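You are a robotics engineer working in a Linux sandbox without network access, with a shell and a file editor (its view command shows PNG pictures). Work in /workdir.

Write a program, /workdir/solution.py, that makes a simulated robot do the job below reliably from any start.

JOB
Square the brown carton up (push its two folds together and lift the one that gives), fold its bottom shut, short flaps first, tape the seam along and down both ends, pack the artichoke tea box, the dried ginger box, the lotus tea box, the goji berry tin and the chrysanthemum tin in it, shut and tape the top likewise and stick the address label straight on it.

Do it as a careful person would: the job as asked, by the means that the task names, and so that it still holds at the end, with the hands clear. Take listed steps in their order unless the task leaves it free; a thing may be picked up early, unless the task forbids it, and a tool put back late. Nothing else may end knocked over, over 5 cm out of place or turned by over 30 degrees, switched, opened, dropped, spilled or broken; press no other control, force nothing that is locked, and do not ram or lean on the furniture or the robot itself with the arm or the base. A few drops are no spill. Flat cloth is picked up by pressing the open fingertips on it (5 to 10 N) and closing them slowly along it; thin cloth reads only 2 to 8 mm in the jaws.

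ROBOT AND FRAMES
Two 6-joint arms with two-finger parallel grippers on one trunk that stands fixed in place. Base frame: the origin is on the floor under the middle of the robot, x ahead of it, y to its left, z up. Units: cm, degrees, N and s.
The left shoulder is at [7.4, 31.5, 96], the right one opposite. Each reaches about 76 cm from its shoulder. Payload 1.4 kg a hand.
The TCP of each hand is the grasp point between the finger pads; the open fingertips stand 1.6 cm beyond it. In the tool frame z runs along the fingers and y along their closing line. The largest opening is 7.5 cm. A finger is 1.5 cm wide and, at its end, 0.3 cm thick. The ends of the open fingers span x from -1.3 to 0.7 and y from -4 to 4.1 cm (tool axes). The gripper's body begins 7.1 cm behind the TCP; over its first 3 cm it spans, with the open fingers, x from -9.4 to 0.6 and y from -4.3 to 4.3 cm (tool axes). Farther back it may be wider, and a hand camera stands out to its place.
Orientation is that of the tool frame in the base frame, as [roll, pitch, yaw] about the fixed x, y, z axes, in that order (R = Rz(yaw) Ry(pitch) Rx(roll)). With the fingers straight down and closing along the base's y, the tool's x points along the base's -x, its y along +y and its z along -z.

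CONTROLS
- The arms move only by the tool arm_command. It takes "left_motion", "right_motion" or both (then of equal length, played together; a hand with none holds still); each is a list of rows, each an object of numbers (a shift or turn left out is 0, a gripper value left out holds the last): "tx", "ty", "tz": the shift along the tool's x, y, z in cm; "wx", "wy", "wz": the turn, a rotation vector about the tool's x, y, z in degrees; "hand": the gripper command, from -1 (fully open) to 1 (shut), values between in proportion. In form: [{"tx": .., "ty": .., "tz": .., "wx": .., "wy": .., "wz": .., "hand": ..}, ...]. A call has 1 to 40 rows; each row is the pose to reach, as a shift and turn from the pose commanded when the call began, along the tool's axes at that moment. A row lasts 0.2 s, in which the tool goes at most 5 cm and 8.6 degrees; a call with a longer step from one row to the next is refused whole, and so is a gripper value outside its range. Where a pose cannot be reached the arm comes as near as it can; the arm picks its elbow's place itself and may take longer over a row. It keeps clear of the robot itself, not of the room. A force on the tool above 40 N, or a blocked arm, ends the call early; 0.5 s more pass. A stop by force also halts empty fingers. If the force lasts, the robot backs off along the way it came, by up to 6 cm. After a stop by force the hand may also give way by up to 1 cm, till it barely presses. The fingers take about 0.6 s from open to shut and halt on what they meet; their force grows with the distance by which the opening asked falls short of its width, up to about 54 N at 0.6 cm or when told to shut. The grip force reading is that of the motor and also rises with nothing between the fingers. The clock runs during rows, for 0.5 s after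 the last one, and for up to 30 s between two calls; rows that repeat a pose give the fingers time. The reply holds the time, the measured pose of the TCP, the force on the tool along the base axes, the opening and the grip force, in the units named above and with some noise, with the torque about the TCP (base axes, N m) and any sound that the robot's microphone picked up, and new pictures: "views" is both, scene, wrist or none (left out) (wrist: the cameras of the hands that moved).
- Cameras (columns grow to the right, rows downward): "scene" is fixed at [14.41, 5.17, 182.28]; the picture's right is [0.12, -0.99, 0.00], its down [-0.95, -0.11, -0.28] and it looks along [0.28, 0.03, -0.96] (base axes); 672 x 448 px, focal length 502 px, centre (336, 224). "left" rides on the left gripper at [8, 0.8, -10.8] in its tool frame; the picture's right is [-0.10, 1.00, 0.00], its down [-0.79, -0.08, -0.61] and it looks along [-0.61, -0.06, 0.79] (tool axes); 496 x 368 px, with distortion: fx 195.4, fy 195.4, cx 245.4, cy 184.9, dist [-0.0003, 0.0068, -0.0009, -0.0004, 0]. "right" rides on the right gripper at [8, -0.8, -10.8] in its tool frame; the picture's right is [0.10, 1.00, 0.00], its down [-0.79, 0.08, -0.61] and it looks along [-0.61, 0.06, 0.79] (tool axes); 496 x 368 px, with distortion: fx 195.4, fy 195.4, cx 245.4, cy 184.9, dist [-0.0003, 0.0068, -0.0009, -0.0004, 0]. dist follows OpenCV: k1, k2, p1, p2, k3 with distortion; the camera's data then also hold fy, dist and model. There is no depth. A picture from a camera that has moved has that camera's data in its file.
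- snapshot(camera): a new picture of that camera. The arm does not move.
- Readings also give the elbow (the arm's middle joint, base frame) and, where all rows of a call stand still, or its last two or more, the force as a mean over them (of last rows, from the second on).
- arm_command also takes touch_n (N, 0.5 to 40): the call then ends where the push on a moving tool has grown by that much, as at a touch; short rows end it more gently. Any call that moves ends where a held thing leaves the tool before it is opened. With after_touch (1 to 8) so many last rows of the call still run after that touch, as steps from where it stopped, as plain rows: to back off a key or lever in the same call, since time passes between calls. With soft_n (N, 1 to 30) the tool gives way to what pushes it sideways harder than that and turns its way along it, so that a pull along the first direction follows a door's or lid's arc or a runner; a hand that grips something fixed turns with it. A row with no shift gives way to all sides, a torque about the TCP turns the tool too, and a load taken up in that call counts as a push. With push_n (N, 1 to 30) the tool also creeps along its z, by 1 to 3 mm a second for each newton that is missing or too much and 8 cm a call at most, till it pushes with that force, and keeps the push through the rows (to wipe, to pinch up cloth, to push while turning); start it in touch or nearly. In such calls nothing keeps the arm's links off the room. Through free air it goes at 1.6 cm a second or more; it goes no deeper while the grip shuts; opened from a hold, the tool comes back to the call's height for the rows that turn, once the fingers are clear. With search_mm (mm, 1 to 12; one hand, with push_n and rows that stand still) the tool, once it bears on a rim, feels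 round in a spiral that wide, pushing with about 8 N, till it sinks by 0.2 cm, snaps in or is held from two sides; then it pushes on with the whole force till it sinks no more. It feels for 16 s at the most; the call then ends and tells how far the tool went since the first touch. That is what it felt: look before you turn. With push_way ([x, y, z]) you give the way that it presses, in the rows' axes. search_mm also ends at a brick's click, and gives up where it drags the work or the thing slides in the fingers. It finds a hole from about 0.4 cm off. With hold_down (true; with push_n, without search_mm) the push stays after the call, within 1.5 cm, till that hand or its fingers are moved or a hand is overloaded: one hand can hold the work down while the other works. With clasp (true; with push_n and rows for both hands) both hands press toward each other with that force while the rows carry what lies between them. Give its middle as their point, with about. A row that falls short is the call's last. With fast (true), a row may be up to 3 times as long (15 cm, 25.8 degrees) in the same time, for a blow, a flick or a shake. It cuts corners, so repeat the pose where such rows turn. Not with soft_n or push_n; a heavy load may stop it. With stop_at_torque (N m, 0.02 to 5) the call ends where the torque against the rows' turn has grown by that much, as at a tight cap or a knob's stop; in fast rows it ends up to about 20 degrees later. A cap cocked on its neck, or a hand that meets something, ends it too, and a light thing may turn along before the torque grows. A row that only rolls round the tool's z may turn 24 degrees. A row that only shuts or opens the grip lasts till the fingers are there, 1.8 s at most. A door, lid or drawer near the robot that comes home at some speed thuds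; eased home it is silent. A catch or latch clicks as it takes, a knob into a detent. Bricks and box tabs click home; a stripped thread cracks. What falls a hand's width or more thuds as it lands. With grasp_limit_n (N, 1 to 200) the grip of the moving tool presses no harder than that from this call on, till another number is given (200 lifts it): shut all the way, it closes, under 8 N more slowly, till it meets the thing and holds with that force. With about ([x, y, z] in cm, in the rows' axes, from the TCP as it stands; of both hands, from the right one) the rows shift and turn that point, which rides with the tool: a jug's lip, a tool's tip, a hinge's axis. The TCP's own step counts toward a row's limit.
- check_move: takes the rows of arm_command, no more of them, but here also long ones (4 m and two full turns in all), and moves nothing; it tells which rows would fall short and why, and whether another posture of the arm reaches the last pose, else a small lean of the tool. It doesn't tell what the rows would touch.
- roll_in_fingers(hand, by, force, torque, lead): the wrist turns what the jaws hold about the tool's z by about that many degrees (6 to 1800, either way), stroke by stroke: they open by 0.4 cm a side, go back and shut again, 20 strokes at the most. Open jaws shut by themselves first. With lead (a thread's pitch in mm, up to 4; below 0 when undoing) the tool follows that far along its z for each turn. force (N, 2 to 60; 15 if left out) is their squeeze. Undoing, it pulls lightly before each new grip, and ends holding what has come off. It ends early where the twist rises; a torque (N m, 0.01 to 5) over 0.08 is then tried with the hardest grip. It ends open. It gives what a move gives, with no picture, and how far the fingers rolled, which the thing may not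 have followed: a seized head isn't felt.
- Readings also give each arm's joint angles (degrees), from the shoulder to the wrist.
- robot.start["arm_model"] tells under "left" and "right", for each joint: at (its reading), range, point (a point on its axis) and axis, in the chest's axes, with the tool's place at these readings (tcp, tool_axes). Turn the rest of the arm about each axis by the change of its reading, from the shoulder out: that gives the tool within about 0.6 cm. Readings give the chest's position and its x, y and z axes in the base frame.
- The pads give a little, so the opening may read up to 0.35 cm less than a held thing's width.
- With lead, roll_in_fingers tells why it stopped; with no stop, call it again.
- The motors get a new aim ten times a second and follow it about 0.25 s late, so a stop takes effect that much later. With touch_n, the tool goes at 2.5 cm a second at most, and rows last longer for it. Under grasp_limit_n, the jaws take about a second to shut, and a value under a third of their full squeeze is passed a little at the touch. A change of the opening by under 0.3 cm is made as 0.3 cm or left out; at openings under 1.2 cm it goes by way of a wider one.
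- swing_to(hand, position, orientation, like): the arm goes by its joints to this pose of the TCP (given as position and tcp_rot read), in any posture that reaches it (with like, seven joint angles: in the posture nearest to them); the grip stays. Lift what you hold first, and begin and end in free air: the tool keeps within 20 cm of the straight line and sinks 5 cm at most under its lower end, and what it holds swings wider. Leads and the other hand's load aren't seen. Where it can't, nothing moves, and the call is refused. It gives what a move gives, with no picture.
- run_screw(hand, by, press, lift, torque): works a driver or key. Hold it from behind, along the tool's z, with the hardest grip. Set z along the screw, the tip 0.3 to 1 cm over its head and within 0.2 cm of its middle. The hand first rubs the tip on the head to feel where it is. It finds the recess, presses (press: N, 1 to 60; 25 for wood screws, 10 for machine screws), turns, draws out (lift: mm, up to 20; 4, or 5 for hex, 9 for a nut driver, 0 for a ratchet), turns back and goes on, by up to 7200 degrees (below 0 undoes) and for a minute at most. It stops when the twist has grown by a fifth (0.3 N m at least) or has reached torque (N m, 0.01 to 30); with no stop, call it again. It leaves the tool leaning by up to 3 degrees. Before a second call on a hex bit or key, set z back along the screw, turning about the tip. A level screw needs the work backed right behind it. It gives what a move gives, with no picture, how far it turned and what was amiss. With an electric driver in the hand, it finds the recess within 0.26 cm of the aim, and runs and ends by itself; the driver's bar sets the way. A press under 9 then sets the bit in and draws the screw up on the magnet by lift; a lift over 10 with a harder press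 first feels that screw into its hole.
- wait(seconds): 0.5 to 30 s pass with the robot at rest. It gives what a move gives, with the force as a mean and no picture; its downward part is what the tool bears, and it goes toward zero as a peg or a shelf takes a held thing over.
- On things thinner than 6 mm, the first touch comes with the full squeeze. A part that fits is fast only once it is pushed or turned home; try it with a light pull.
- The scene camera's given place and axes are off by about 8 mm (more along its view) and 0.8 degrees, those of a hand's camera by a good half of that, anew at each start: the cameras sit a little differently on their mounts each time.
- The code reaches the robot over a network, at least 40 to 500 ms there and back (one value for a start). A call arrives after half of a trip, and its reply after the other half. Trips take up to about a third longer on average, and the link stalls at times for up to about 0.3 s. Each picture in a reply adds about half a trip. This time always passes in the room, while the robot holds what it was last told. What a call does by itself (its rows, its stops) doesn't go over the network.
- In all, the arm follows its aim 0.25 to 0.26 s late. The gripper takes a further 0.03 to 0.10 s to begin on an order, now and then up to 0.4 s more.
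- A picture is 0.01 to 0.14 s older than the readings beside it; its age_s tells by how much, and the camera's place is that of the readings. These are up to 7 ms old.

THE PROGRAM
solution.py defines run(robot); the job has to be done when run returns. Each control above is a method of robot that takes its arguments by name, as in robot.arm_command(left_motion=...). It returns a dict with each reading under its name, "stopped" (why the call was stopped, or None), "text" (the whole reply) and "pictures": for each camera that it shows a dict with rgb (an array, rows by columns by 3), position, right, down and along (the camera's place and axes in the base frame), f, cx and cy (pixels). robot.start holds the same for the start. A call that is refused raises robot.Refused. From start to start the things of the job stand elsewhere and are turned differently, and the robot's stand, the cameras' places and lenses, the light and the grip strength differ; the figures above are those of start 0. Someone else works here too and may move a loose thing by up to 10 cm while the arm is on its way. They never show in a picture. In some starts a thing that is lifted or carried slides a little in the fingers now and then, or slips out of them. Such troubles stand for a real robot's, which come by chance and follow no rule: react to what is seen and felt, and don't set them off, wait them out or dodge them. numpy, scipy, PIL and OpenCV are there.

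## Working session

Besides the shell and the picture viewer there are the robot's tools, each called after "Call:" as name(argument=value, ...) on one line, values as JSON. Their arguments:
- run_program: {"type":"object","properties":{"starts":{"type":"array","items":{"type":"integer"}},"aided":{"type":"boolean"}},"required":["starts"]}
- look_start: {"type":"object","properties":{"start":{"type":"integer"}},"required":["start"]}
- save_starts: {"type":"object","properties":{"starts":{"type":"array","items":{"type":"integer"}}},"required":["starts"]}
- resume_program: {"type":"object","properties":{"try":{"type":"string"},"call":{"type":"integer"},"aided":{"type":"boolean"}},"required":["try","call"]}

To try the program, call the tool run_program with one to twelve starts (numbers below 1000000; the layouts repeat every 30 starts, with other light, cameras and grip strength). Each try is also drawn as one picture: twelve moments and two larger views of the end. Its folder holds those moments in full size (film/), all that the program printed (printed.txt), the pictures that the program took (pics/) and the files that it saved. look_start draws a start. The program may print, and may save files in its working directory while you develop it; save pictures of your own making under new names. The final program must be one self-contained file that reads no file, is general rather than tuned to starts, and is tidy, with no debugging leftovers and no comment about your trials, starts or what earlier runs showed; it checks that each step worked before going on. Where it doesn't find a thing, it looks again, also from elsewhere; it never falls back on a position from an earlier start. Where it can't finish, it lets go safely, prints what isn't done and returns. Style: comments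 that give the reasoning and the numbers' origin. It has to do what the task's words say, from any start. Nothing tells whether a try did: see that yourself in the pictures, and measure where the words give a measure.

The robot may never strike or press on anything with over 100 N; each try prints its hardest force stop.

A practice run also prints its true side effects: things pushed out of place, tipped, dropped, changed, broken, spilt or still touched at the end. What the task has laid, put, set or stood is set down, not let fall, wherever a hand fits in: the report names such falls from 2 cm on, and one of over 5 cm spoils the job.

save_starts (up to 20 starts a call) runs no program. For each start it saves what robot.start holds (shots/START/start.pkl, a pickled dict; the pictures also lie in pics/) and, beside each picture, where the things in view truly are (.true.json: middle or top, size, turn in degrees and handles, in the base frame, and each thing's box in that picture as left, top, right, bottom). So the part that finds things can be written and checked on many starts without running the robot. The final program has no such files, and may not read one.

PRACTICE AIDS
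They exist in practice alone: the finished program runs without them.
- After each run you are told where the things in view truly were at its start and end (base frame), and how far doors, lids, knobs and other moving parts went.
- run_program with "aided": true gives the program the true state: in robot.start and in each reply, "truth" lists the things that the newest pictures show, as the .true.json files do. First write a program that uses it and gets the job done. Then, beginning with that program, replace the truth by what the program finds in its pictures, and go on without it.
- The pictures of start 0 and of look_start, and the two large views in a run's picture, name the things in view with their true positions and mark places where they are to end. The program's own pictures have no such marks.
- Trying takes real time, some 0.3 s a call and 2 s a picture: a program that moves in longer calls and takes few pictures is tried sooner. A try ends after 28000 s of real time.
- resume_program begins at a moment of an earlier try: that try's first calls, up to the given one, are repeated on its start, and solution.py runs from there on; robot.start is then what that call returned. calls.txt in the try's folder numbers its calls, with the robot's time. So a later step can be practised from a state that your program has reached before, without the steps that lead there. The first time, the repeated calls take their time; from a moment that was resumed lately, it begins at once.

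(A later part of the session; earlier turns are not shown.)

```bash
cd /workdir && cat src/d_things.py src/e_see.py src/e_truth.py src/z_dev.py
```

```text
# ---------------------------------------------------------------- the things (sizes in cm)

TABLE = 74.0
LONG, WIDE, HIGH, FLAP, CARD = 22.0, 15.0, 10.1, 7.6, 0.35  # the carton: inside length and width, walls, flaps, card
FLAT = 2  # degrees between the walls of the flat carton
OUT = dict(near=-X, left=Y, far=X, right=-Y)  # its walls, as it stands before the robot
ENDS = dict(upper=1, lower=-1)


def spot(x, y, yaw):
    return Pose([x, y, TABLE], turn(yaw * Z))


def yaw_of(pose):
    return heading(pose.R[:, 0])


def hinge(wall):
    """Where a flap turns, seen from the middle of the rim. The short flaps lie one card lower."""
    return OUT[wall] * (WIDE + CARD) / 2 if wall in ('near', 'far') else OUT[wall] * (LONG + CARD) / 2 - CARD * Z


def on_flap(wall, angle, along, off=0):
    """A point so far along a flap that is folded in by an angle, and so far off its middle plane."""
    return hinge(wall) + along * (Z * cos(angle) - OUT[wall] * sin(angle)) + off * flap_normal(wall, angle)


def flap_normal(wall, angle):
    return OUT[wall] * cos(angle) + Z * sin(angle)


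class Carton:
    """The carton as twelve plates. Its own axes: x across, y along the seam, z to the upper end.
    While it lies, that end points at the robot and the far wall is on top."""

    def __init__(self, place, lying=True, shear=FLAT):
        self.place, self.lying, self.shear = place, lying, shear
        self.flaps = {(end, wall): 0.0 for end in ENDS for wall in OUT}

    def copy(self, **changes):
        twin = Carton(self.place, self.lying, self.shear)
        twin.flaps = dict(self.flaps)
        vars(twin).update(changes)
        return twin

    @property
    def pose(self):
        if self.lying:
            return self.place @ Pose((CARD + WIDE / 2 * sin(self.shear)) * Z, turn(-90 * Y))
        return self.place + (HIGH / 2 + (CARD / 2 if self.flaps['lower', 'near'] else FLAP)) * Z

    @property
    def rim(self):
        return self.pose @ Pose(HIGH / 2 * Z)

    @property
    def floor(self):
        """Under the middle of the wall that it lies on."""
        return self.place @ Pose(WIDE / 2 * cos(self.shear) * Y)

    def set_flaps(self, angle, *walls):
        self.flaps.update({('upper', wall): angle for wall in walls})

    def turn_over(self):
        """Name its parts anew once it lies with the other end toward the robot."""
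        mirror = dict(near='far', far='near', left='left', right='right')
        self.flaps = {(end, wall): self.flaps['lower' if end == 'upper' else 'upper', mirror[wall]] for end, wall in self.flaps}
        self.lying = True

    def plates(self):
        """Each wall and flap as a block whose x is its outward normal."""
        slant = vec(sin(self.shear), -cos(self.shear), 0)
        plates, pose = {}, self.pose
        for wall, out in OUT.items():
            if wall in ('near', 'far'):
                normal, middle, size, width = out, out[0] * slant * WIDE / 2, (CARD, LONG, HIGH), LONG
            else:
                normal, middle, size, width = out[1] * np.cross(Z, slant), out * LONG / 2, (CARD, WIDE, HIGH - 2 * CARD), WIDE - 2 * CARD
            own = pose @ Pose(middle + normal * CARD / 2, np.column_stack([normal, np.cross(Z, normal), Z]))
            plates[wall] = Block(own, size)
            for end, sign in ENDS.items():
                fold = Pose(sign * size[2] / 2 * Z, turn(-sign * self.flaps[end, wall] * Y))
                plates[end, wall] = Block(own @ fold @ Pose(sign * FLAP / 2 * Z), (CARD, width, FLAP))
        return plates

    def points(self):
        """Points all over it, as balls of no size."""
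        grid = np.array([(0, a, b) for a in np.linspace(-1, 1, 5) for b in (-1, 1)])
        return np.vstack([np.c_[plate.pose @ (grid * plate.half), np.zeros(len(grid))] for plate in self.plates().values()])


# The tape gun's axes: from the middle of its roller, x away from the handle, y toward the roll, z along the roller.
ROLLER_R, GUN_HALF = 1.25, 2.9
GUN_BLOCKS = [((-10.4, 6, 0), (10.5, 10.5, 5.8)), ((-2.1, 0.9, 0), (6.8, 4.4, 5.8)), ((-23, 3.1, 0), (13, 2.4, 3))]
GUN_BALLS = np.vstack([beads((0, 0, -1.6), (0, 0, 1.6), ROLLER_R, 2), beads((-3, 1, -1.2), (-3, 1, 1.2), 1.7, 2),
                       beads((-17, 3.1, 0), (-28.5, 3.1, 0), 1.6, 5),
                       [(-10.4 + 2.4 * cos(a), 6 + 2.4 * sin(a), 0, 3) for a in range(0, 360, 60)]])
GUN_WEIGHT, GUN_BALANCE = 4.9, vec(-15.5, 3.8, 0)

BOX, TIN = vec(7.8, 4.6, 4.0), vec(5.3, 5.3, 4.0)
GOODS = {'artichoke tea box': BOX, 'dried ginger box': BOX, 'lotus tea box': BOX, 'goji berry tin': TIN, 'chrysanthemum tin': TIN}
BOARD_TOP = TABLE + 0.8  # the goods stand on a cutting board

# The label's axes: from its middle, x along it into the feeder.
LABEL = vec(11.4, 7.6, 0)
LABEL_TOP = TABLE + 7.5
FEEDER_BLOCKS = [((2.6, 0, -3.75), (11.8, 12, 7.5)), ((0, 0, 0), (*LABEL[:2], 0.4))]

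# The furniture, from the table's near left corner: table, instruction board (it leans back), plush toy, water cooler.
TABLE_BLOCK = ((30, -52, -2), (60, 104, 4))
FURNITURE = [(Pose([43.6, -54.7, 15], turn(17 * Y)), (2, 43, 32)), (Pose([50, -15, 6]), (18, 20, 14)), (Pose([50, 20, 6]), (45, 34, 90))]
ROBOT = [Block(Pose([4.5, 0, 87]), (24, 84, 5)), Block(Pose([0, 0, 120]), (8, 8, 70))]  # its base plate and camera mast


class World:
    """Where everything was last seen or put."""

    def __init__(self):
        self.corner = None  # the table's near left one
        self.carton = None
        self.gun = None  # None while it is in the hand
        self.label = None  # as it lies on the feeder
        self.goods = {}  # those still to be packed, each by its middle

    def room(self, without=()):
        """What stands on and around the table, but for the carton."""
        blocks = list(ROBOT)
        if self.corner:
            blocks += [Block(self.corner @ pose, size) for pose, size in FURNITURE]
        for pose, parts in ((self.gun, GUN_BLOCKS), (self.label, FEEDER_BLOCKS)):
            if pose and pose not in without:
                blocks += [Block(pose @ Pose(middle), size) for middle, size in parts]
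        return blocks + [Block(pose, GOODS[name]) for name, pose in self.goods.items() if pose not in without]

    def table(self):
        return Block(self.corner @ Pose(TABLE_BLOCK[0]), TABLE_BLOCK[1])

    def obstacles(self):
        if not self.corner:  # nothing is known yet, but nothing on the table is higher than this
            return ROBOT + [Block(Pose([60, 0, TABLE]), (80, 130, 16))]
        return self.room() + [self.table()] + list(self.carton.plates().values())

    def from_edge(self, points):
        """How far points lie inside the table's near edge and its cut right corner."""
        x, y, _ = np.moveaxis(self.corner.inv() @ points[..., :3], -1, 0)
        return np.minimum(x, (y + 84) * cos(32) + x * sin(32))


# ---------------------------------------------------------------- pictures

# Colours as (log red/green, log green/blue) after white balance, and how far they scatter.
COLOURS = dict(green=((-0.36, 0.36), 0.22), pink=((0.36, -0.14), 0.16), red=((1.05, 0.12), (0.5, 0.25)),
               yellow=((0.1, 1.15), (0.12, 0.45)), orange=((0.55, 0.95), (0.22, 0.33)))


def soft(v):
    """A smooth step from 0 to 1 about v = 0."""
    return 0.5 + 0.5 * np.tanh(v)


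class View:
    """One picture with, for each material, how much each pixel looks like it."""

    def __init__(self, picture, tint):
        self.read = Pose(picture['position'], nearest_rotation(np.column_stack([picture[k] for k in ('right', 'down', 'along')])))
        self.f, self.centre = picture['f'], vec(picture['cx'], picture['cy'])
        self.dist = picture.get('dist', np.zeros(5))
        self.rgb = cv2.GaussianBlur(picture['rgb'].astype(np.float32), (0, 0), 0.7) + 6
        log = np.log(cv2.GaussianBlur(self.rgb, (0, 0), 0.8))
        self.light = log.mean(2) - np.percentile(log.mean(2), 97)
        self.chroma = log[..., :2] - log[..., 1:]
        self.tint, self.maps = tint, {}

    def project(self, camera, points):
        """Pixels of points; those behind the camera or far outside the picture go to (-99, -99)."""
        local = camera.inv() @ points
        ahead = local[..., 2:] > 0.55 * np.linalg.norm(local[..., :2], axis=-1, keepdims=True) + 0.5
        flat = local[..., :2] / np.where(ahead, local[..., 2:], 1e3)
        r2 = (flat ** 2).sum(-1, keepdims=True)
        k1, k2, p1, p2, k3 = self.dist
        flat = flat * (1 + r2 * (k1 + r2 * (k2 + r2 * k3)) + 2 * flat @ [[p2], [p1]]) + r2 * vec(p2, p1)
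        return np.where(ahead, flat * self.f + self.centre, -99)

    def inside(self, pixels, margin=3):
        return ((pixels > margin) & (pixels < vec(*self.light.shape[::-1]) - 1 - margin)).all(-1)

    def white(self):
        """The colour cast, from the bright pixels that are about grey."""
        cast, bright = np.zeros(2), self.chroma[(self.light > -0.6) & (self.rgb.max(2) < 255)]
        for radius in (0.25, 0.15, 0.1, 0.06):
            near = bright[np.linalg.norm(bright - cast, axis=1) < radius]
            cast = np.median(near, 0) if len(near) else cast
        return cast.astype(np.float32)

    def hue(self):
        """Of browns: the share of red over green in red over blue. Shade does not change it."""
        chroma = self.chroma - self.tint['white']
        return chroma[..., 0] / np.maximum(chroma.sum(2), 0.15), chroma.sum(2)

    def map(self, material):
        if material not in self.maps:
            chroma, lit = self.chroma - self.tint['white'], soft((self.light + 2.5) / 0.25)
            if material in ('card', 'wood'):  # the card's hue is 0.09 below the table's
                hue, depth = self.hue()
                over = hue - self.tint['wood']
                like = soft((-0.045 - over) / 0.025) * soft((over + 0.2) / 0.03) if material == 'card' else soft((over + 0.06) / 0.025) * soft((0.2 - over) / 0.04)
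                like = like * soft((depth - 0.33) / 0.08) * lit
            elif material == 'white':
                like = soft((0.17 - np.linalg.norm(chroma, axis=2)) / 0.05) * soft((self.light + 0.55) / 0.2)
            elif material == 'dark':
                like = soft((0.3 - np.linalg.norm(chroma, axis=2)) / 0.1) * soft((-1.1 - self.light) / 0.25)
                like = np.maximum(like, 1 - lit)
            else:
                middle, spread = COLOURS[material]
                like = soft((1.15 - np.linalg.norm((chroma - middle) / spread, axis=2)) / 0.3) * lit
            self.maps[material] = like.astype(np.float32)
        return self.maps[material]


def sample(image, pixels):
    pixels = pixels.astype(np.float32)
    return cv2.remap(image, pixels[..., 0], pixels[..., 1], cv2.INTER_LINEAR, borderMode=cv2.BORDER_REPLICATE)


class Solid:
    """A convex body in its own axes: the planes of its faces, and its edges with the faces that meet in them."""

    def __init__(self, corners):
        hull = ConvexHull(corners)
        self.planes = np.unique(hull.equations.round(4) + 0.0, axis=0)
        pairs = [(i, k, j) for i, around in enumerate(hull.neighbors) for k, j in enumerate(around)
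                 if i < j and hull.equations[i, :3] @ hull.equations[j, :3] < 0.9999]
        self.ends = hull.points[[np.delete(hull.simplices[i], k) for i, k, _ in pairs]]
        self.faces = hull.equations[[[i, j] for i, _, j in pairs]]


@functools.lru_cache(None)
def cuboid(*size):
    return Solid(np.array(list(itertools.product(*[(-s / 2, s / 2) for s in size]))))


def prism(outline, low, high):
    return Solid(np.array([(x, y, z) for x, y in outline for z in (low, high)]))


def cylinder(radius, low, high):
    return prism([(1.006 * radius * cos(a), 1.006 * radius * sin(a)) for a in range(0, 360, 15)], low, high)


# A solid at a pose. One without a material only hides what lies behind it.
Part = collections.namedtuple('Part', 'solid pose material')


def cast(parts, eye, points):
    """Where the rays from the eye through the points enter each part, as a share of the way (inf: never)."""
    normals = np.vstack([part.solid.planes[:, :3] @ part.pose.R.T for part in parts])
    heights = np.concatenate([part.solid.planes @ np.r_[part.pose.inv() @ eye, 1] for part in parts])
    first = np.cumsum([0] + [len(part.solid.planes) for part in parts[:-1]])
    rates = (points - eye) @ normals.T + 1e-12
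    shares = -heights / rates
    enter = np.maximum.reduceat(np.where(rates < 0, shares, -np.inf), first, 1)
    leave = np.minimum.reduceat(np.where(rates > 0, shares, np.inf), first, 1)
    return np.where((enter < leave) & (enter > 0), enter, np.inf)


def behind_balls(balls, eye, points):
    rays, centres = points - eye, balls[:, :3] - eye
    lengths = np.linalg.norm(rays, axis=1, keepdims=True)
    along = rays / lengths @ centres.T
    return (((centres ** 2).sum(1) - along ** 2 < balls[:, 3] ** 2) & (along > 0) & (along < lengths + balls[:, 3])).any(1)


class Outline:
    """Points on the parts' visible contours in one view, about every 6 pixels."""

    def __init__(self, view, camera, parts, balls):
        eye, rows = camera.p, []
        for k, part in enumerate(parts):
            facing = part.solid.faces @ np.r_[part.pose.inv() @ eye, 1] > 0
            contour = (facing[:, 0] != facing[:, 1]) & bool(part.material)
            ends = part.pose @ part.solid.ends[contour]
            rows.append(np.c_[ends.reshape(-1, 6), part.solid.faces[contour, :, :3].sum(1) @ part.pose.R.T, np.full(len(ends), k)])
        rows = np.vstack(rows)
        counts = np.ceil(np.linalg.norm(rows[:, 3:6] - rows[:, :3], axis=1) / 0.35).astype(int)
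        shares = np.concatenate([(np.arange(n) + 0.5) / n for n in counts])[:, None]
        rows = np.repeat(rows, counts, 0)
        points = rows[:, :3] + shares * (rows[:, 3:6] - rows[:, :3])
        pixels = view.project(camera, points)
        steps = np.linalg.norm(view.project(camera, points + (rows[:, 3:6] - rows[:, :3]) / np.repeat(counts, counts)[:, None]) - pixels, axis=1)
        keep = view.inside(pixels) & (np.diff(np.cumsum(np.minimum(steps, 6)) // 6, prepend=0) > 0)
        rows, points, pixels = rows[keep], points[keep], pixels[keep]
        outward = np.cross(rows[:, 3:6] - rows[:, :3], points - eye)
        outward *= (np.sign((outward * rows[:, 6:9]).sum(1)) / np.linalg.norm(outward, axis=1))[:, None]
        normals = (outward @ camera.R)[:, :2]
        scale = view.f / (camera.inv() @ points)[:, 2] / np.linalg.norm(normals, axis=1)  # pixels per cm
        own = rows[:, 9].astype(int)
        entries = cast(parts, eye, points + outward * (2.5 / scale)[:, None])
        keep = (entries.min(1) > 1 - 0.6 / np.linalg.norm(points - eye, axis=1)) & (cast(parts, eye, points + 0.02 * outward).min(1) > 0.995)
        keep &= ~behind_balls(balls, eye, points) | np.array([parts[k].material == 'dark' for k in own], bool)
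        materials = np.array([str(part.material) for part in parts])
        self.part, self.points, self.pixels, self.outward, self.scale = own[keep], points[keep], pixels[keep], outward[keep], scale[keep]
        self.normals = (normals / np.linalg.norm(normals, axis=1, keepdims=True))[keep]
        self.material = materials[self.part]
        self.inner = (np.isfinite(entries.min(1)) & (materials[entries.argmin(1)] == materials[own]))[keep]  # the same material lies behind

    def match(self, view, reach):
        """The four best edges in the picture across each point: their offsets in pixels, and strengths from 0 to 1."""
        steps = np.arange(-reach - 4, reach + 5)
        lines = self.pixels[:, None] + steps[:, None] * self.normals[:, None]
        aside = 1.5 * self.normals[:, None, ::-1] * [1, -1]
        colour = sum(sample(view.rgb, lines + k * aside) for k in (-1, 0, 1))
        change = (colour[:, 5:-3] - colour[:, 3:-5]) / (colour[:, 5:-3] + colour[:, 3:-5] + 60)
        contrast = np.sqrt(change.mean(2) ** 2 + 12 * change.var(2))
        slope = np.linalg.norm(colour[:, 5:-3] - colour[:, 3:-5], axis=2) * np.sqrt(contrast / (abs(change.mean(2)) + 0.3 * contrast + 1e-6))
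        like = np.zeros(lines.shape[:2])
        for material in set(self.material):
            like[self.material == material] = sample(view.map(material), lines[self.material == material])
        within, beyond = (like[:, :-8] + like[:, 1:-7] + like[:, 2:-6]) / 3, (like[:, 6:-2] + like[:, 7:-1] + like[:, 8:]) / 3
        strength = contrast ** 2 / (contrast ** 2 + 0.04 ** 2) * np.where(self.inner[:, None], 0.6 * np.maximum(within, beyond), within * (1 - 0.8 * beyond))
        before, here, after = slope[:, :-2], slope[:, 1:-1], slope[:, 2:]
        strength = strength[:, 1:-1] * ((here >= before) & (here > after) & view.inside(lines[:, 5:-5], 1))
        offsets = steps[5:-5] + 0.5 * (before - after) / np.minimum(before + after - 2 * here, -1e-6)
        best = np.argsort(-strength, 1)[:, :4]
        return np.clip(np.take_along_axis(offsets, best, 1), -reach, reach), np.take_along_axis(strength, best, 1)


# ---------------- development layer: logs, truth-based eyes, resume ----------------
import json, time, os, pickle, base64, zlib, builtins
np.set_printoptions(suppress=True, linewidth=200)
_LOG = open('log.txt', 'w'); _DAT = open('dat.jsonl', 'w')
DEV = dict(n=0, T={}, new={}, pic=0)
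def note(*a):
    _LOG.write(' '.join(map(str, a)) + '\n'); _LOG.flush()
def f1(v): return '(' + ' '.join('%.1f' % x for x in v) + ')'
def take(r):
    DEV['new'] = {t['name'].replace('brown carton ', ''): t for t in r.get('truth', [])}; DEV['T'].update(DEV['new'])
def dump(**kw):
    _DAT.write(json.dumps(kw, default=lambda a: a.tolist()) + '\n'); _DAT.flush()
def trace(arms, control, r):
    DEV['n'] += 1; take(r)
    extra = [l[:260] for l in r['text'].split('\n') if l and not l.startswith(('left_', 'right_', 'chest', 'clock', 'left joints', 'right joints', 'stopped')) and 'stops so far' not in l]
    if control != 'snapshot' and (extra or r['stopped']): note('   >>', DEV['n'], (r['stopped'] or '')[:200], *extra)
    dump(n=DEV['n'], control=control, r={k: v for k, v in r.items() if k not in ('pictures', 'text', 'arm_model')})
def flaps():
    return ' '.join('%s=%.0f' % (''.join(w[0] for w in n.split()), t['now']) for n, t in DEV['T'].items() if 'now' in t and (n == 'back wall' and abs(t['now'] - 90) > 2 or 'flap' in n and abs(t['now']) > 3 and abs(t['now'] - 90) > 1.5))
def show(job, tag, *more):
    a, o = job.arms, '%d %s' % (DEV['n'], tag)
    for h in SIDES:
        e = a.tip(h) - a.goal[h] @ TIP
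        if a.goal[h].gap(REST[h])[0] > 1: o += ' |%s%s' % (h[0], f1(job.carton.place.R.T @ e)) + (' w%.2f' % a.width(h) if .1 < a.width(h) < 7.3 else '')
    c = DEV['T'].get('brown carton')
    if c:
        k = job.carton; yaw = wrap(c['yaw'] + 90 - yaw_of(k.place), 180); second = k.flaps['lower', 'near'] > 45
        p = vec(*c['centre']) + k.place.R @ turn(yaw * Z) @ ((0 if k.lying else (-1 if second else 1) * 7.675) * X - 7.5 * cos(k.shear) * Y)
        o += ' D%s t%.0f' % (f1([*(k.place.inv() @ p)[:2], yaw]), c['tilt'])
    for m in more:
        if m in DEV['T']: t = DEV['T'][m]; o += ' %s y%.0f t%.0f' % (f1(job.carton.place.inv() @ vec(*t['centre'])), wrap(t['yaw'] - yaw_of(job.carton.place) - 90, 180), t['tilt'])
    note(o, flaps(), *more)
def fake(robot): return hasattr(type(robot), 'FAKE')


class TrueEyes:
    def __init__(s, robot, arms, world):
        s.robot, s.arms, s.world = robot, arms, world; take(robot.start)
    def snap(s, *cams, tag=''):
        seen = {}
        for c in cams:
            r = s.robot.snapshot(camera=c); trace(s.arms, 'snapshot', r); seen.update(DEV['new'])
            w = s.world.carton
            dump(pic=c, n=DEV['n'], tag=tag, expect=w and dict(p=w.place.p, yaw=yaw_of(w.place), lying=w.lying, shear=w.shear, flaps=list(w.flaps.values())))
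        return seen
    def film(s): s.snap('scene', tag='film')
    def true_gun(s):
        t = DEV['T']['red tape gun']; return Pose(t['centre'], turn(t['yaw'] * Z)) @ Pose([14.1, -4.9, 0])
    def survey(s):
        s.snap('scene', 'left', 'right', tag='survey'); T, w = DEV['T'], s.world
        if not all(k in T for k in ('red tape gun', 'address label', 'brown carton', *GOODS)):
            s.arms.travel(left=Pose([32, 34, 100], tool(0, 10)), right=Pose([32, -24, 104], tool(0, 25))); s.snap('scene', 'left', 'right', tag='survey')
        w.gun = s.true_gun(); w.corner = spot(*(np.round((w.gun.p[:2] - [34.4, 14.9]) / 5) * 5 + [30, 48]), 0)
        for name in GOODS: s.set_good(name)
        s.set_label(); w.carton = Carton(spot(42, -6, 0)); s.set_carton()
    def set_good(s, name):
        t = DEV['T'][name]; s.world.goods[name] = Pose(t['centre'], turn(t['yaw'] * Z))
    def set_label(s):
        t = DEV['T']['address label']; s.world.label = Pose(t['centre'], turn(wrap(t['yaw'] + 90, 180) * Z))
    def good(s, name): s.snap('scene', 'left', tag=name); s.set_good(name)
    def label(s): s.snap('scene', 'right', tag='label'); s.set_label()
    def gun(s): s.snap('scene', 'left', tag='gun'); s.world.gun = s.true_gun()
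    def carton(s):
        seen = s.snap('scene', 'left', 'right', tag='carton')
        if fake(s.robot): return
        if 'brown carton' not in seen: note('   carton STALE'); return
        s.set_carton()
    def set_carton(s):
        T, c = DEV['T'], s.world.carton; t = T['brown carton']; old = c.place
        second = c.flaps['lower', 'near'] > 45
        yaw = yaw_of(c.place) + wrap(t['yaw'] + 90 - yaw_of(c.place), 180); R = turn(yaw * Z)
        for n in ('left wall', 'right wall', 'back wall'):
            if n in DEV['new'] or n in T and n == 'back wall': c.shear = 180 - T[n]['now'] if n == 'back wall' else T[n]['now']; break
        if second: c.shear = 90
        if abs(wrap(t['tilt'] - (0 if c.lying else 90), 180)) > 15: raise Trouble('carton tilt %s' % t['tilt'])
        p = vec(*t['centre']) + R @ (-7.5 * cos(c.shear) * Y + (0 if c.lying else (-1 if second else 1) * (7.5 * sin(c.shear) + .175)) * X)
        c.place = spot(*p[:2], yaw)
        for wall, n in dict(left='left', right='right', near='back' if second else 'front', far='front' if second else 'back').items():
            k = '%s %s flap' % (n, 'top' if second else 'bottom')
            if k in T: c.flaps['upper', wall] = T[k]['now']
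        note('%d  see' % DEV['n'], f1([*c.place.p[:2], yaw]), 'moved', f1([*(old.inv() @ c.place.p)[:2], yaw - yaw_of(old)]), 'z%.1f t%.0f' % (t['centre'][2], t['tilt']), flaps())


def pack_state(job):
    def P(p): return p and [p.p.tolist(), p.R.tolist()]
    a, w, c = job.arms, job.world, job.carton
    return dict(n=DEV['n'], T=DEV['T'], aim={s: P(a.aim[s]) for s in SIDES}, goal={s: P(a.goal[s]) for s in SIDES}, push={s: a.goal[s].push for s in SIDES},
                corner=P(w.corner), gun=P(w.gun), label=P(w.label), goods={k: P(v) for k, v in w.goods.items()}, home=P(job.gun_home),
                carton=c and [P(c.place), c.lying, c.shear, list(c.flaps.values())], eyes=getattr(job.eyes, 'state', lambda: None)(),
                model={k: DEV['start'][k] for k in ('arm_model', 'chest position')})
def unpack_state(job, d):
    def P(p): return p and Pose(p[0], np.array(p[1]))
    a, w = job.arms, job.world; DEV.update(n=d['n'], T=d['T'])
    for s in SIDES:
        a.aim[s], a.goal[s] = P(d['aim'][s]), P(d['goal'][s])
        if d['push'][s]: a.goal[s] = a.goal[s].pushing(*map(np.array, d['push'][s]))
    w.corner, w.gun, w.label, job.gun_home = P(d['corner']), P(d['gun']), P(d['label']), P(d['home']); w.goods = {k: P(v) for k, v in d['goods'].items()}
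    if d['carton']: w.carton = Carton(P(d['carton'][0]), *d['carton'][1:3]); w.carton.flaps = dict(zip(w.carton.flaps, d['carton'][3]))
    if d.get('eyes'): job.eyes.restore(d['eyes'])
class Resumed:
    def __init__(s, robot, model): s._r = robot; s.start = dict(robot.start, **model)
    def __getattr__(s, k): return getattr(s._r, k)
def run(robot):
    R = [r for r in globals().get('RESUME', []) if abs(r['clock'] - robot.start['clock']) < 8 and norm(vec(*r['right']) - robot.start['right_position']) < 1.5] if robot.start['clock'] > 1 else []
    R = R and min(R, key=lambda r: abs(r['clock'] - robot.start['clock']) + norm(vec(*r['right']) - robot.start['right_position']))
    if R: robot = Resumed(robot, R['state']['model'])
    DEV['start'] = robot.start; job = Job(robot)
    if R: unpack_state(job, R['state'])
    if fake(robot): robot.job = job
    t0 = time.process_time()
    try:
        for k, (name, step) in enumerate(job.steps()):
            if R and k < R['step']: continue
            if k >= globals().get('STOP', 99): break
            r = job.arms.reply
            dump(step=k, name=name, clock=r['clock'], right=r['right_position'], state=pack_state(job))
            note('== %d %s: call %d, clock %.0f, cpu %.1f' % (k, name, DEV['n'], r['clock'], time.process_time() - t0)); step()
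        note('== end: call %d, clock %.0f, cpu %.1f' % (DEV['n'], job.arms.reply['clock'], time.process_time() - t0))
    except Trouble as e:
        note('TROUBLE', e); job.eyes.film()
        if fake(robot): raise
    except Exception:
        import traceback; note(traceback.format_exc()[-1200:])
        if fake(robot): raise
```

```bash
cd /workdir && cat src/f_poses.py && sed -n 1,270p src/g_job.py
```

```text
# ---------------------------------------------------------------- how the hands stand for each piece of work
# Each pose is given in the axes of what is worked on. The leans are those that keep the joints
# off their ends and the hand's body and camera off the flaps.

def tips(point, R, force=(0, 0, 0), at=None):
    return tip_at(vec(*point), R).pushing(force, at)


def dragging(floor, side, up=0):
    """A fingertip on the flat carton, near each end of its upper layer. Far out the hand has to
    point ahead; near the robot its camera would then meet the base plate."""
    pitch = np.interp(floor.p[0], [35, 45], [0, 15])
    if side == 'left':
        return floor @ tips((2.5, 7, 0.85 + up), tool(0, pitch, -15))
    return floor @ tips((2.5, -19, 1.2 + up), tool(20, pitch, 15))


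LEFT_FOLD, RIGHT_FOLD = vec(0, 11.26, 0.15), vec(0, -26.8, 0.4)  # fingertips against the flat carton's folds
SPACER = 1.45  # with this opening and the outer finger on the table, the inner one meets the right fold halfway up


def at_left_fold(point, push=0, down=0):
    return tips(point, tool(0, 8, -21), (0, -push, -down))


def at_right_fold(point, shear=FLAT, push=0, down=0, pitch=12):
    """The right fold swings about the far end of its wall."""
    return tips(point + WIDE * vec(0, cos(FLAT) - cos(shear), sin(shear) - sin(FLAT)), tool(0, pitch, 24), (0, push, -down))


def lifting(tilt, flap, along=4.5, hand=None, reach=0):
    """The right hand on the flap of the lying carton's upper wall, seen from the edge that the
    carton stands up about. The flap points at the robot (0) or up (90)."""
    hand = flap if hand is None else hand
    point = turn(tilt * Y) @ vec(-reach, 0, WIDE + 1.5 * CARD) + along * vec(-cos(flap), 0, sin(flap))
    return tips(point, frame(vec(cos(hand), 0, -sin(hand)) * cos(30) + Y * sin(30), -vec(sin(hand), 0, cos(hand))))


def folding_short(side, angle, force=0, off=0):
    """A shut hand pushing a short flap (rim axes). Deeper in, it pushes nearer the hinge."""
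    lean = 21 - angle / 11
    R = turn(-lean * X) @ tool(0, 33) if side == 'left' else turn(lean * X) @ tool(90, 20)
    along = max(4.6, 5.8 - 0.65 * (angle / 90) ** 2)
    return tips(on_flap(side, angle, along, 0.5 + off), R, -force * flap_normal(side, angle))


def holding_short(up=0, force=0):
    """The open left hand leans so that one fingertip presses the right flap down and the flank
    of the other the left flap. That spans 9.8 cm, and the gap between the flaps is 7.2."""
    R = turn(-25 * X) @ tool(0, 32)
    return Pose(vec(3.2, -5, up - 0.4) - R @ vec(0, -4.05, 1.6), R).pushing(-force * Z)


BOTH = 3.2  # the opening with which one hand holds both long flaps


def rolling(wall, angle, back=0, force=(0, 0, 0), hand=None):
    """A hand that pinches a flap and turns with it, so that nothing shoves the carton: the left one
    for the short flaps, the right one from the end for the long flaps. If it turns less than the
    flap (hand), it is open and only its outer finger bears on the flap."""
    hand, opening = (angle, CARD) if hand is None else (hand, BOTH)
    upright, along = (tool(90, 52), -(8.9 + back / 2) * Y) if wall in ('near', 'far') else (tool(0, 33), (1 - back / 2) * X)
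    face = on_flap(wall, angle, 5.7 + back, CARD / 2 + 0.3 * sin(angle - hand))
    return tips(face - opening / 2 * flap_normal(wall, hand) + along, turn(hand * np.cross(OUT[wall], Z)) @ upright, force)


def pressing(wall, angle=90, force=0):
    return rolling(wall, angle, 0, -force * flap_normal(wall, angle), 0)


def holding_near(up=0, force=0):
    return tips((-2.2, 3, 0.45 + up), tool(0, 50), -force * Z)


def bracing(y=-8, up=0, force=0):
    """The shut right hand steadies the carton from beside the seam."""
    return tips((6, y, 0.35 + up), tool(147 + (y + 8) * -2, 58), -force * Z)


GUN_GRIP = Pose([-18.5, 3.1, -1], frame([sin(10), 0, -cos(10)], -Y))  # the left hand in the gun's axes


def gun_over(y, z, lean):
    """The gun with its roller over the seam (rim axes); it lays tape toward +y, and the handle leans that way."""
    along = -Z * cos(lean) - Y * sin(lean)
    return Pose([0, y, z], np.column_stack([along, np.cross(-X, along), -X]))


TOP, END = CARD / 2 + ROLLER_R, LONG / 2 + CARD + ROLLER_R  # the roller's middle on the top and on an end wall
TAIL = 5.3  # tape down each end, as on the instruction board
# The roller's way as (y, z, lean, push along y, push down). It rounds both corners a little
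# wide, since a roller caught on a corner shoves the carton.
TAPE_RIGHT = [(-END, 1.3 - TAIL, -8, 4, 0), (-END, -0.8, -8, 4, 0), (-END, TOP + 0.9, -5, 0, 0)]
TAPE_TOP = [(-LONG / 2 + 0.3, TOP + 0.7, 0, 0, 0), (-LONG / 2 + 0.6, TOP, 0, 0, 5), (-5, TOP, 10, 1, 5), (2, TOP, 12, 1, 5),
            (LONG / 2 - 0.5, TOP, 30, 1, 5), (END + 0.9, TOP, 40, 0, 0)]
TAPE_LEFT = [(END + 0.9, -1, 48, 0, 0), (END, -1.2, 48, -4, 0), (END, -TAIL, 52, -4, 1)]


def clasping(side, force=0, off=0):
    """A fingertip against an end wall, seen from the point midway between the hands."""
    sign, swing = (1, 18) if side == 'left' else (-1, 55)
    back = vec(-cos(swing), 0, sin(swing))
    R = frame(-sign * Y * cos(60) - back * sin(60), np.cross(back, Y))
    return tips(sign * (LONG / 2 + CARD + 0.5 + off) * Y, R, -sign * force * Y)


# The clasp lies this far from the far wall and over the table: level with the carton's centre of
# gravity and 4.5 cm on this side of it, so that the lifted carton tips away by its own weight.
CLASP_BACK, CLASP_UP = 12.4, 11.6


def laying_down(start, end):
    """The point between the hands while they lift the standing carton, tip it and let it down on its far wall."""
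    first = start @ Pose([WIDE / 2 + CARD - CLASP_BACK, 0, CLASP_UP])
    foot = end @ Pose(-(HIGH / 2 + FLAP) * X)
    arc = [foot @ Pose(turn(tilt * Y) @ vec(-CLASP_BACK, 0, CLASP_UP), turn(hands * Y)) for tilt, hands in ((55, 45), (67, 48), (79, 50), (90, 50))]
    high = arc[0] + 1.6 * Z
    middle = first.toward(high, 0.4)
    return [first, first + 1.5 * Z, middle + (high.p[2] - 1.5 - middle.p[2]) * Z, high] + arc


FLOOR = 1.5 * CARD - HIGH  # of the upright carton, below its rim
# Places in the carton as (x, y, pitch), in two rows. The hand is 20 cm long in a 22 cm opening,
# so it reaches the ends pitched, with its camera toward the middle.
SLOTS = {'box': [(3.5, 6, 35), (3.5, -6, 35), (-3.5, 6.4, 35)], 'tin': [(-3.5, -7.2, 37), (-3.5, -1, 0)]}
GRIP_UP = 0.8  # the TCP over the middle of a thing


OVER_FLAPS = HIGH + FLAP + 1


def packing(slot, up=0):
    """The hand comes down in the middle. Below, it leans so that its outer finger runs along the wall."""
    x, y, pitch = slot
    share = np.interp(up, [5, 11], [1, 0])
    lean = share * 8 * np.sign(x) + np.interp(up, [11, OVER_FLAPS], [0, 14])
    return Pose([share * x, y, FLOOR + BOX[2] / 2 + GRIP_UP + 0.3 + up], turn(-lean * Y) @ tool(90 * np.sign(y), pitch))


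# The right hand's ways to pinch the label where it overhangs the feeder, in the label's axes, the most level first.
LABEL_GRIPS = [Pose([0.2 - LABEL[0] / 2, 0, 0], tool(yaw, pitch, 0, 90)) for pitch in (66, 58, 50) for yaw in (0, 12, -12, 24, -24)]
LABEL_PLACE = Pose([3.1, 0, CARD / 2], turn(90 * Z))  # beside the seam and along it (rim axes), as on the instruction board


def labelling(grip, up):
    """The hand that holds the label's near end so far over its place, while the far end lies there."""
    pitch = math.degrees(math.acos(-grip.R[2, 2]))
    free = LABEL[0] - 1.8
    back = free - math.sqrt(free ** 2 - min(up, 4) ** 2)
    return LABEL_PLACE @ Pose([1.8 - LABEL[0] / 2 + back, 0, 0.3 + up], turn((pitch - 64) * Y)) @ Pose((LABEL[0] / 2 - 1.8) * X) @ grip


def smoothing(along, across, up=0, force=0):
    """The shut left hand on the label."""
    return tips(LABEL_PLACE @ vec(along, across, 0.3 + up), tool(0, 30, -12), -force * Z)


# ---------------------------------------------------------------- the job

REST = dict(left=Pose([27, 36, 102], tool(-35, 25)), right=Pose([27, -36, 102], tool(35, 25)))


class Job:
    def __init__(self, robot):
        self.world = World()
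        self.arms = Arms(robot, self.world.obstacles)
        self.eyes = Eyes(robot, self.arms, self.world)
        self.gun_home, self.gun_grip = None, GUN_GRIP

    @property
    def carton(self):
        return self.world.carton

    def steps(self):
        return [('finding the things', self.survey),
                ('squaring the carton', self.square),
                ('standing it bottom up', self.stand_bottom_up),
                ('folding the bottom shut', self.fold_shut),
                ('taping the bottom', self.tape),
                ('laying it on its side', self.lay_down),
                ('standing it upright', self.stand_upright),
                ('packing', self.pack),
                ('folding the top shut', self.fold_shut),
                ('taping the top', self.tape),
                ('sticking the label on', self.label)]

    def survey(self):
        self.arms.travel(opening=dict(left=0, right=0), **REST)
        self.eyes.survey()

    # ------------------------------------------------------------ where to work

    def ease(self, hands, shapes=(), hold=()):
        """How comfortable each of some plans is, in cm: the least gap between the room and the hands'
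        poses, the carton's shapes or (on the table) the points in hold. hands: (side, balls, poses of each plan)."""
        blocks = self.world.room()
        eases = [self.arms.ease(side, [p for plan in plans for p in plan], blocks, balls).reshape(len(plans), -1).min(1)
                 for side, balls, plans in hands]
        if len(shapes):
            eases += [block.gap(np.array(shapes)) for block in blocks]
        if len(hold):
            eases.append(self.world.from_edge(np.array(hold)).min(1))
        return np.min(eases, axis=0)

    def best_place(self, ease, guess, spread=(3, 3, 5), pull=0.03):
        """A random search, ever finer, for a place that is comfortable (3 cm is plenty) and near the guess."""
        guess = best = vec(*guess.p[:2], yaw_of(guess))
        for scale, count in ((2, 100), (1, 40), (0.6, 30), (0.35, 30), (0.2, 20)):
            tries = np.vstack([best, best + self.arms.dice.normal(0, scale, (count, 3)) * spread])
            eases = np.minimum(ease([spot(*t) for t in tries]), 3)
            pick = np.argmax(eases - pull * np.linalg.norm((tries - guess) * [1, 1, 0.4], axis=1))
            best = tries[pick]
        note('place', f1(best), 'ease %.1f' % eases[pick])  #D
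        return spot(*best), eases[pick]

    def ease_at(self, places, hands, shape, hold=()):
        """The same for work whose poses, shape and footing are given in the axes of its place."""
        return self.ease([(side, balls, [[place @ p for p in poses] for place in places]) for side, balls, poses in hands],
                         [np.c_[place @ shape[:, :3], shape[:, 3]] for place in places],
                         [place @ np.array(hold) for place in places] if len(hold) else ())

    # ------------------------------------------------------------ squaring

    def ease_to_square(self, floors):
        return np.max([self.ease_to_push(floors, pitch) for pitch in (12, 26)], axis=0)

    def ease_to_push(self, floors, pitch):
        right = [at_right_fold(RIGHT_FOLD - Y * (shear == FLAT), shear, pitch=pitch) for shear in (FLAT, 20, 45, 90)]
        hands = [('left', hand_balls(0), [at_left_fold(LEFT_FOLD + Y)]), ('right', hand_balls(SPACER), right)]
        shape = Carton(Pose(-WIDE / 2 * Y)).points()
        return self.ease_at(floors, hands, shape, [LEFT_FOLD - 2 * X, RIGHT_FOLD - 2 * X])

    def ease_to_overbend(self, floors):
        edge = Pose((HIGH / 2 + FLAP) * X)
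        hands = [('left', hand_balls(0), [at_left_fold(LEFT_FOLD + Y)]),
                 ('right', hand_balls(SPACER), [at_right_fold(RIGHT_FOLD, shear) for shear in (90, 135)]),
                 ('right', hand_balls(5), [edge @ lifting(0, 0, along, 30, HIGH + FLAP) for along in (4.3, 10.5)])]
        shape = np.vstack([Carton(Pose(-WIDE / 2 * cos(shear) * Y), shear=shear).points() for shear in (90, 135)])
        return self.ease_at(floors, hands, shape, [LEFT_FOLD - 4 * X, -LEFT_FOLD - 4 * X])

    def square(self):
        for force in (17, 22, 27):
            if self.carton.shear < 30:
                self.drag_into_place()
                self.push_folds(force)
            if abs(self.carton.shear - 90) < 12:
                return
        raise Trouble('the carton does not stay square')

    def drag_into_place(self):
        """The hands need room beside both folds."""
        arms = self.arms
        goal, best = self.best_place(self.ease_to_square, self.carton.floor.toward(spot(41, -1, 0), 0.5))
        for _ in range(4):
            floor = self.carton.floor
            if self.ease_to_square([floor])[0] > min(0.6 * best, best - 0.3, 1.5):
                return
            arms.travel(opening=dict(left=0, right=0), **{s: dragging(floor, s, 7) for s in SIDES})
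            self.eyes.carton()
            floor = self.carton.floor
            way = self.drag_way(floor, goal)
            arms.move(**{s: [dragging(floor, s, 2), dragging(floor, s, -0.6)] for s in SIDES}, speed=10)
            pressed = {s: [dragging(floor, s).pushing(-4.5 * Z)] for s in SIDES}
            for place in way:
                for s in SIDES:
                    pose = dragging(place, s)
                    slide = pose.p - pressed[s][-1].p
                    pressed[s].append(pose.pushing(2.4 * slide / max(norm(slide), 0.3) - 4.5 * Z))
            arms.move(**pressed, speed=8, spin=15)
            arms.move(**{s: [Pose(arms.pose(s).p, arms.goal[s].R) + up * Z for up in (0, 7)] for s in SIDES})
            self.carton.place = goal @ Pose(-WIDE / 2 * Y)
            self.eyes.carton()

    def drag_way(self, start, goal):
        """Straight, or round a corner if the flat carton would brush something."""
        shape, ways = Carton(Pose(-WIDE / 2 * Y)).points(), []
        for along_x, along_y, turned in ((0.5, 0.5, 0.5), (1, 0, 0), (1, 0, 1), (0, 1, 0), (0, 1, 1), (0, 0, 1)):
            via = Pose(start.p + (goal.p - start.p) * [along_x, along_y, 0], start.toward(goal, turned).R)
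            ways.append([start.toward(via, 0.5), via, via.toward(goal, 0.5), goal])
        eases = [min(self.ease_at(way, [], shape).min(), 1.5) for way in ways]
        return ways[int(np.argmax(eases))]

    def push_folds(self, force):
        """Push the folds together and lift the right one; then bend the walls past square, as they spring back."""
        arms, floor = self.arms, self.carton.floor
        pitch = max((12, 19, 26), key=lambda pitch: min(self.ease_to_push([floor], pitch)[0], 2))
        note('pitch', pitch, '%.1f' % self.ease_to_push([floor], pitch)[0])  #D

        def both(floor, left, right, shear, push, down=0):
            return dict(left=floor @ at_left_fold(left, push, 2), right=floor @ at_right_fold(right, shear, push, down, pitch))

        def tip(side):
            return floor.inv() @ arms.tip(side)

        def back_off():
            arms.move(left=[floor @ at_left_fold(left + Y + up * Z) for up in (0.5, 7)],
                      right=[floor @ at_right_fold(right - Y + up * Z, pitch=pitch) for up in (0.5, 7)], speed=10)
            self.eyes.carton()

        left, right = LEFT_FOLD + Y, RIGHT_FOLD - Y
        arms.travel(opening=dict(left=0, right=SPACER), left=floor @ at_left_fold(left + 6 * Z), right=floor @ at_right_fold(right + 6 * Z, pitch=pitch))
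        self.eyes.carton()
        floor = self.carton.floor
        arms.move(left=[floor @ at_left_fold(left + up * Z) for up in (2, -0.9)],
                  right=[floor @ at_right_fold(right + up * Z, pitch=pitch) for up in (2, -0.9)], speed=4)
        left, right = vec(*LEFT_FOLD[:2], tip('left')[2]), vec(*RIGHT_FOLD[:2], tip('right')[2])
        show(self, 'landed', f1(left), f1(right))  #D
        if left[2] > LEFT_FOLD[2] + 0.5 or right[2] > RIGHT_FOLD[2] + 0.6 + 0.7 * sin(pitch):
            return back_off()
        arms.move(**both(floor, left, right, FLAT, 3, 2), speed=5)
        arms.move(**both(floor, left, right, FLAT, 6), speed=5)
        left, right = tip('left'), tip('right')
        show(self, 'touch', f1(left), f1(right))  #D
        span = norm(left - right)
        for shear, push in ((10, 10), (11, force), (20, 0.7 * force), (35, 8)):
            arms.move(**both(floor, left, right, shear, push, push * sin(shear) / 2.5), speed=6, rest=2 if shear < 20 else 0)
            show(self, 'th%d' % shear, 'span %.2f' % (span - norm(tip('left') - tip('right'))))  #D
            if span - norm(tip('left') - tip('right')) > 3:  # a finger has slipped over its fold
                break
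        if not 0.9 < span - norm(tip('left') - tip('right')) < 3:  # the folds come 1.7 cm nearer if it has opened this far
            arms.move(**both(floor, left, right, FLAT, 2), speed=8)
            return back_off()
        rising = [both(floor, left, right, shear, push, down) for shear, push, down in ((55, 5.6, 3.6), (75, 4.8, 4.2), (90, 4.5, 4.6))]
        arms.move(**{s: [poses[s] for poses in rising] for s in SIDES}, speed=8)
        floor, _ = self.best_place(self.ease_to_overbend, floor)
        arms.move(left=floor @ at_left_fold(left, 5.5, 1), right=floor @ at_right_fold(right, 90, 3.5, 4.6), speed=6, spin=10)
        show(self, 'shift')  #D

        def leaning(shear, onward, inward):
            return floor @ at_right_fold(right, shear, onward * sin(shear) + inward * cos(shear), inward * sin(shear) - onward * cos(shear))

        # From here the right hand's own weight on the wall keeps the carton from sliding.
        arms.move(left=floor @ at_left_fold(left, 2, 1), right=leaning(100, 2.5, 7), speed=6)
        arms.move(left=[floor @ at_left_fold(left + [0, 1, 1]), floor @ at_left_fold(left + [0, 4, 9])], speed=12)
        self.world.carton = Carton(floor @ Pose(-WIDE / 2 * cos(100) * Y), shear=100)
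        arms.travel(left=REST['left'])
        arms.move(right=[leaning(shear, 2.5, inward) for shear, inward in ((112, 5), (125, 4), (135, 3.5))], speed=8)
        show(self, 'over')  #D
        arms.wait(8)  # the creases give a little more with time
        arms.move(right=[floor @ at_right_fold(right, shear, 0, down) for shear, down in ((125, 3), (112, 2), (100, 1.5), (90, 1))]
                  + [floor @ at_right_fold(right + [0, -4, 4], 90)], speed=8)
        self.world.carton = Carton(floor, shear=90)
        self.eyes.carton()

    # ------------------------------------------------------------ turning the carton

    def ease_to_work(self, places, upright):
        """For all that is done to the standing carton."""
        carton = Carton(Pose(), lying=False, shear=90)
        carton.flaps['lower', 'near'] = 90 * upright
        rim, shut, gun = carton.rim, hand_balls(0), np.vstack([hand_balls(2.2), self.gun_balls()])
        edge = rim.inv() @ Pose(-(WIDE / 2 + CARD) * X)
        stood = [edge @ lifting(90, 87, along, reach=rim.p[2]) + 1.5 * X for along in (4.5, 9.5)]
        hands = [('left', shut, [folding_short('left', 0, off=2), holding_short(9.5), holding_near(), rolling('left', 40), rolling('right', 0, 4)]),
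                 ('right', shut, [folding_short('right', 0, off=2), rolling('near', 0, 4), rolling('near', 60), rolling('far', 0, 4), rolling('far', 62),
                                  pressing('far'), bracing(up=3), bracing(0, 3)] + stood),
                 ('left', gun, [gun_over(y, z, lean) @ GUN_GRIP for y, z, lean, _, _ in (TAPE_RIGHT[0], TAPE_TOP[0], TAPE_TOP[-1], TAPE_LEFT[-1])])]
        if upright:
            hands.append(('left', shut, [packing(slot, up) for slot in SLOTS['box'] + SLOTS['tin'] for up in (0, 5, OVER_FLAPS)]))
        else:
            hands += [(s, shut, [rim.inv() @ laying_down(Pose(), Pose())[0] @ clasping(s, off=2)]) for s in SIDES]
        gun, self.world.gun = self.world.gun, None  # it is in the hand when the hand is over its place
        with_gun = self.ease_at(places, [(s, b, [rim @ p for p in poses]) for s, b, poses in hands[2:3]], carton.points())
        self.world.gun = gun
        corners = [(-8.5, -4, 0), (0, -12, 0), (8.5, -12, 0)]  # the nearest corner may stand over the table's edge
        return np.minimum(with_gun, self.ease_at(places, [(s, b, [rim @ p for p in poses]) for s, b, poses in hands[:2] + hands[3:]],
                                                 carton.points(), corners))

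    def gun_balls(self):
        return np.c_[self.gun_grip.inv() @ GUN_BALLS[:, :3], GUN_BALLS[:, 3]]

    def stand_bottom_up(self):
        self.stand_up(False)

    def stand_upright(self):
        self.stand_up(True)

    def stand_up(self, upright):
        """Lift the lying carton by its upper flap till it hangs, and set it down on its far end."""
        arms = self.arms
        place, _ = self.best_place(lambda places: self.ease_to_work(places, upright), spot(42, 1, -45), (2, 2, 3))
        beyond = HIGH / 2 + (CARD / 2 if upright else FLAP)
        reach = beyond + HIGH / 2
        arms.travel(opening=dict(right=5), left=REST['left'], right=self.carton.place @ Pose(beyond * X) @ lifting(0, 0, 10.5, 30, reach) + 2 * Z)
        self.eyes.carton()
        start, end = self.carton.place @ Pose(beyond * X), place @ Pose(-(WIDE / 2 + CARD - 1.2) * X)
        arms.move(right=start @ lifting(0, 0, 4.3, 30, reach), speed=8)
        arms.move(right=start @ lifting(0, 15, 4.3, 30, reach), opening=dict(right=2), speed=8)
        arms.move(right=start @ lifting(0, 30, reach=reach), opening=dict(right=0), rest=3)
        show(self, 'pinch')  #D
        if not 0.1 < arms.width('right') < 0.8:
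            raise Trouble('the flap is not between the fingers')
        over = math.degrees(math.atan2(reach, WIDE + 1.5 * CARD))  # at this tilt the hand is right over the edge
        arms.move(right=[start.toward(end @ Pose(-2 * X), share) @ lifting(over * share, 30 + 57 * share, reach=reach) for share in (0.33, 0.66, 1)]
                  + [end @ lifting(over + 9, 87, reach=reach) + 3 * Z], speed=10, rest=3)
        show(self, 'hang')  #D
        arms.move(right=[(end @ lifting(tilt, 87, reach=reach)).pushing(-1.5 * Z) for tilt in np.linspace(over + 15, 90, 4)], speed=8)
        show(self, 'down')  #D
        arms.move(right=end @ lifting(90, 87, reach=reach), opening=dict(right=2.5), rest=3)
        arms.move(right=end @ lifting(90, 87, 9.5, reach=reach), speed=10)
        self.carton.place, self.carton.lying = place, False
        self.eyes.carton()

    def ease_to_lay(self, start, ends):
        edge, reach = Pose((HIGH + CARD) / 2 * X), HIGH + CARD / 2
        ways = [laying_down(start, end) for end in ends]
        hands = [(s, hand_balls(0), [[point @ clasping(s) for point in way] + [way[-1] @ clasping(s, off=2)] for way in ways]) for s in SIDES]
        lying = self.carton.copy(place=Pose())
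        lying.turn_over()
        lift = [('right', hand_balls(5), [edge @ lifting(0, 0, along, 30, reach) for along in (4.3, 10.5)])]
        feet = [(-HIGH / 2 - FLAP, y, 0) for y in (-8, 8)]
        return np.minimum(self.ease(hands), self.ease_at(ends, lift, lying.points(), feet))

    def lay_down(self):
        """Clasp the ends, lift, tip it away and let it down. The hands cannot turn all the way
        with it, so for the last third it stands on its edge and turns between them."""
        arms, start = self.arms, self.carton.place
        end, _ = self.best_place(lambda ends: self.ease_to_lay(start, ends), spot(start.p[0] + 7, start.p[1] - 6, -15))
        arms.travel(opening=dict(left=0, right=0), **{s: laying_down(start, end)[0] @ clasping(s, off=2.5) for s in SIDES})
        self.eyes.carton()
        way = laying_down(self.carton.place, end)
        arms.move(**{s: [way[0] @ clasping(s, off=0.5), way[0] @ clasping(s, 2), way[0] @ clasping(s, 9)] for s in SIDES}, speed=4, rest=2)
        show(self, 'clasp')  #D
        for k in range(1, len(way)):  #D
            arms.move(**{s: way[k] @ clasping(s, 9) for s in SIDES}, speed=7, spin=25); show(self, 'lay%d' % k)  #D
```

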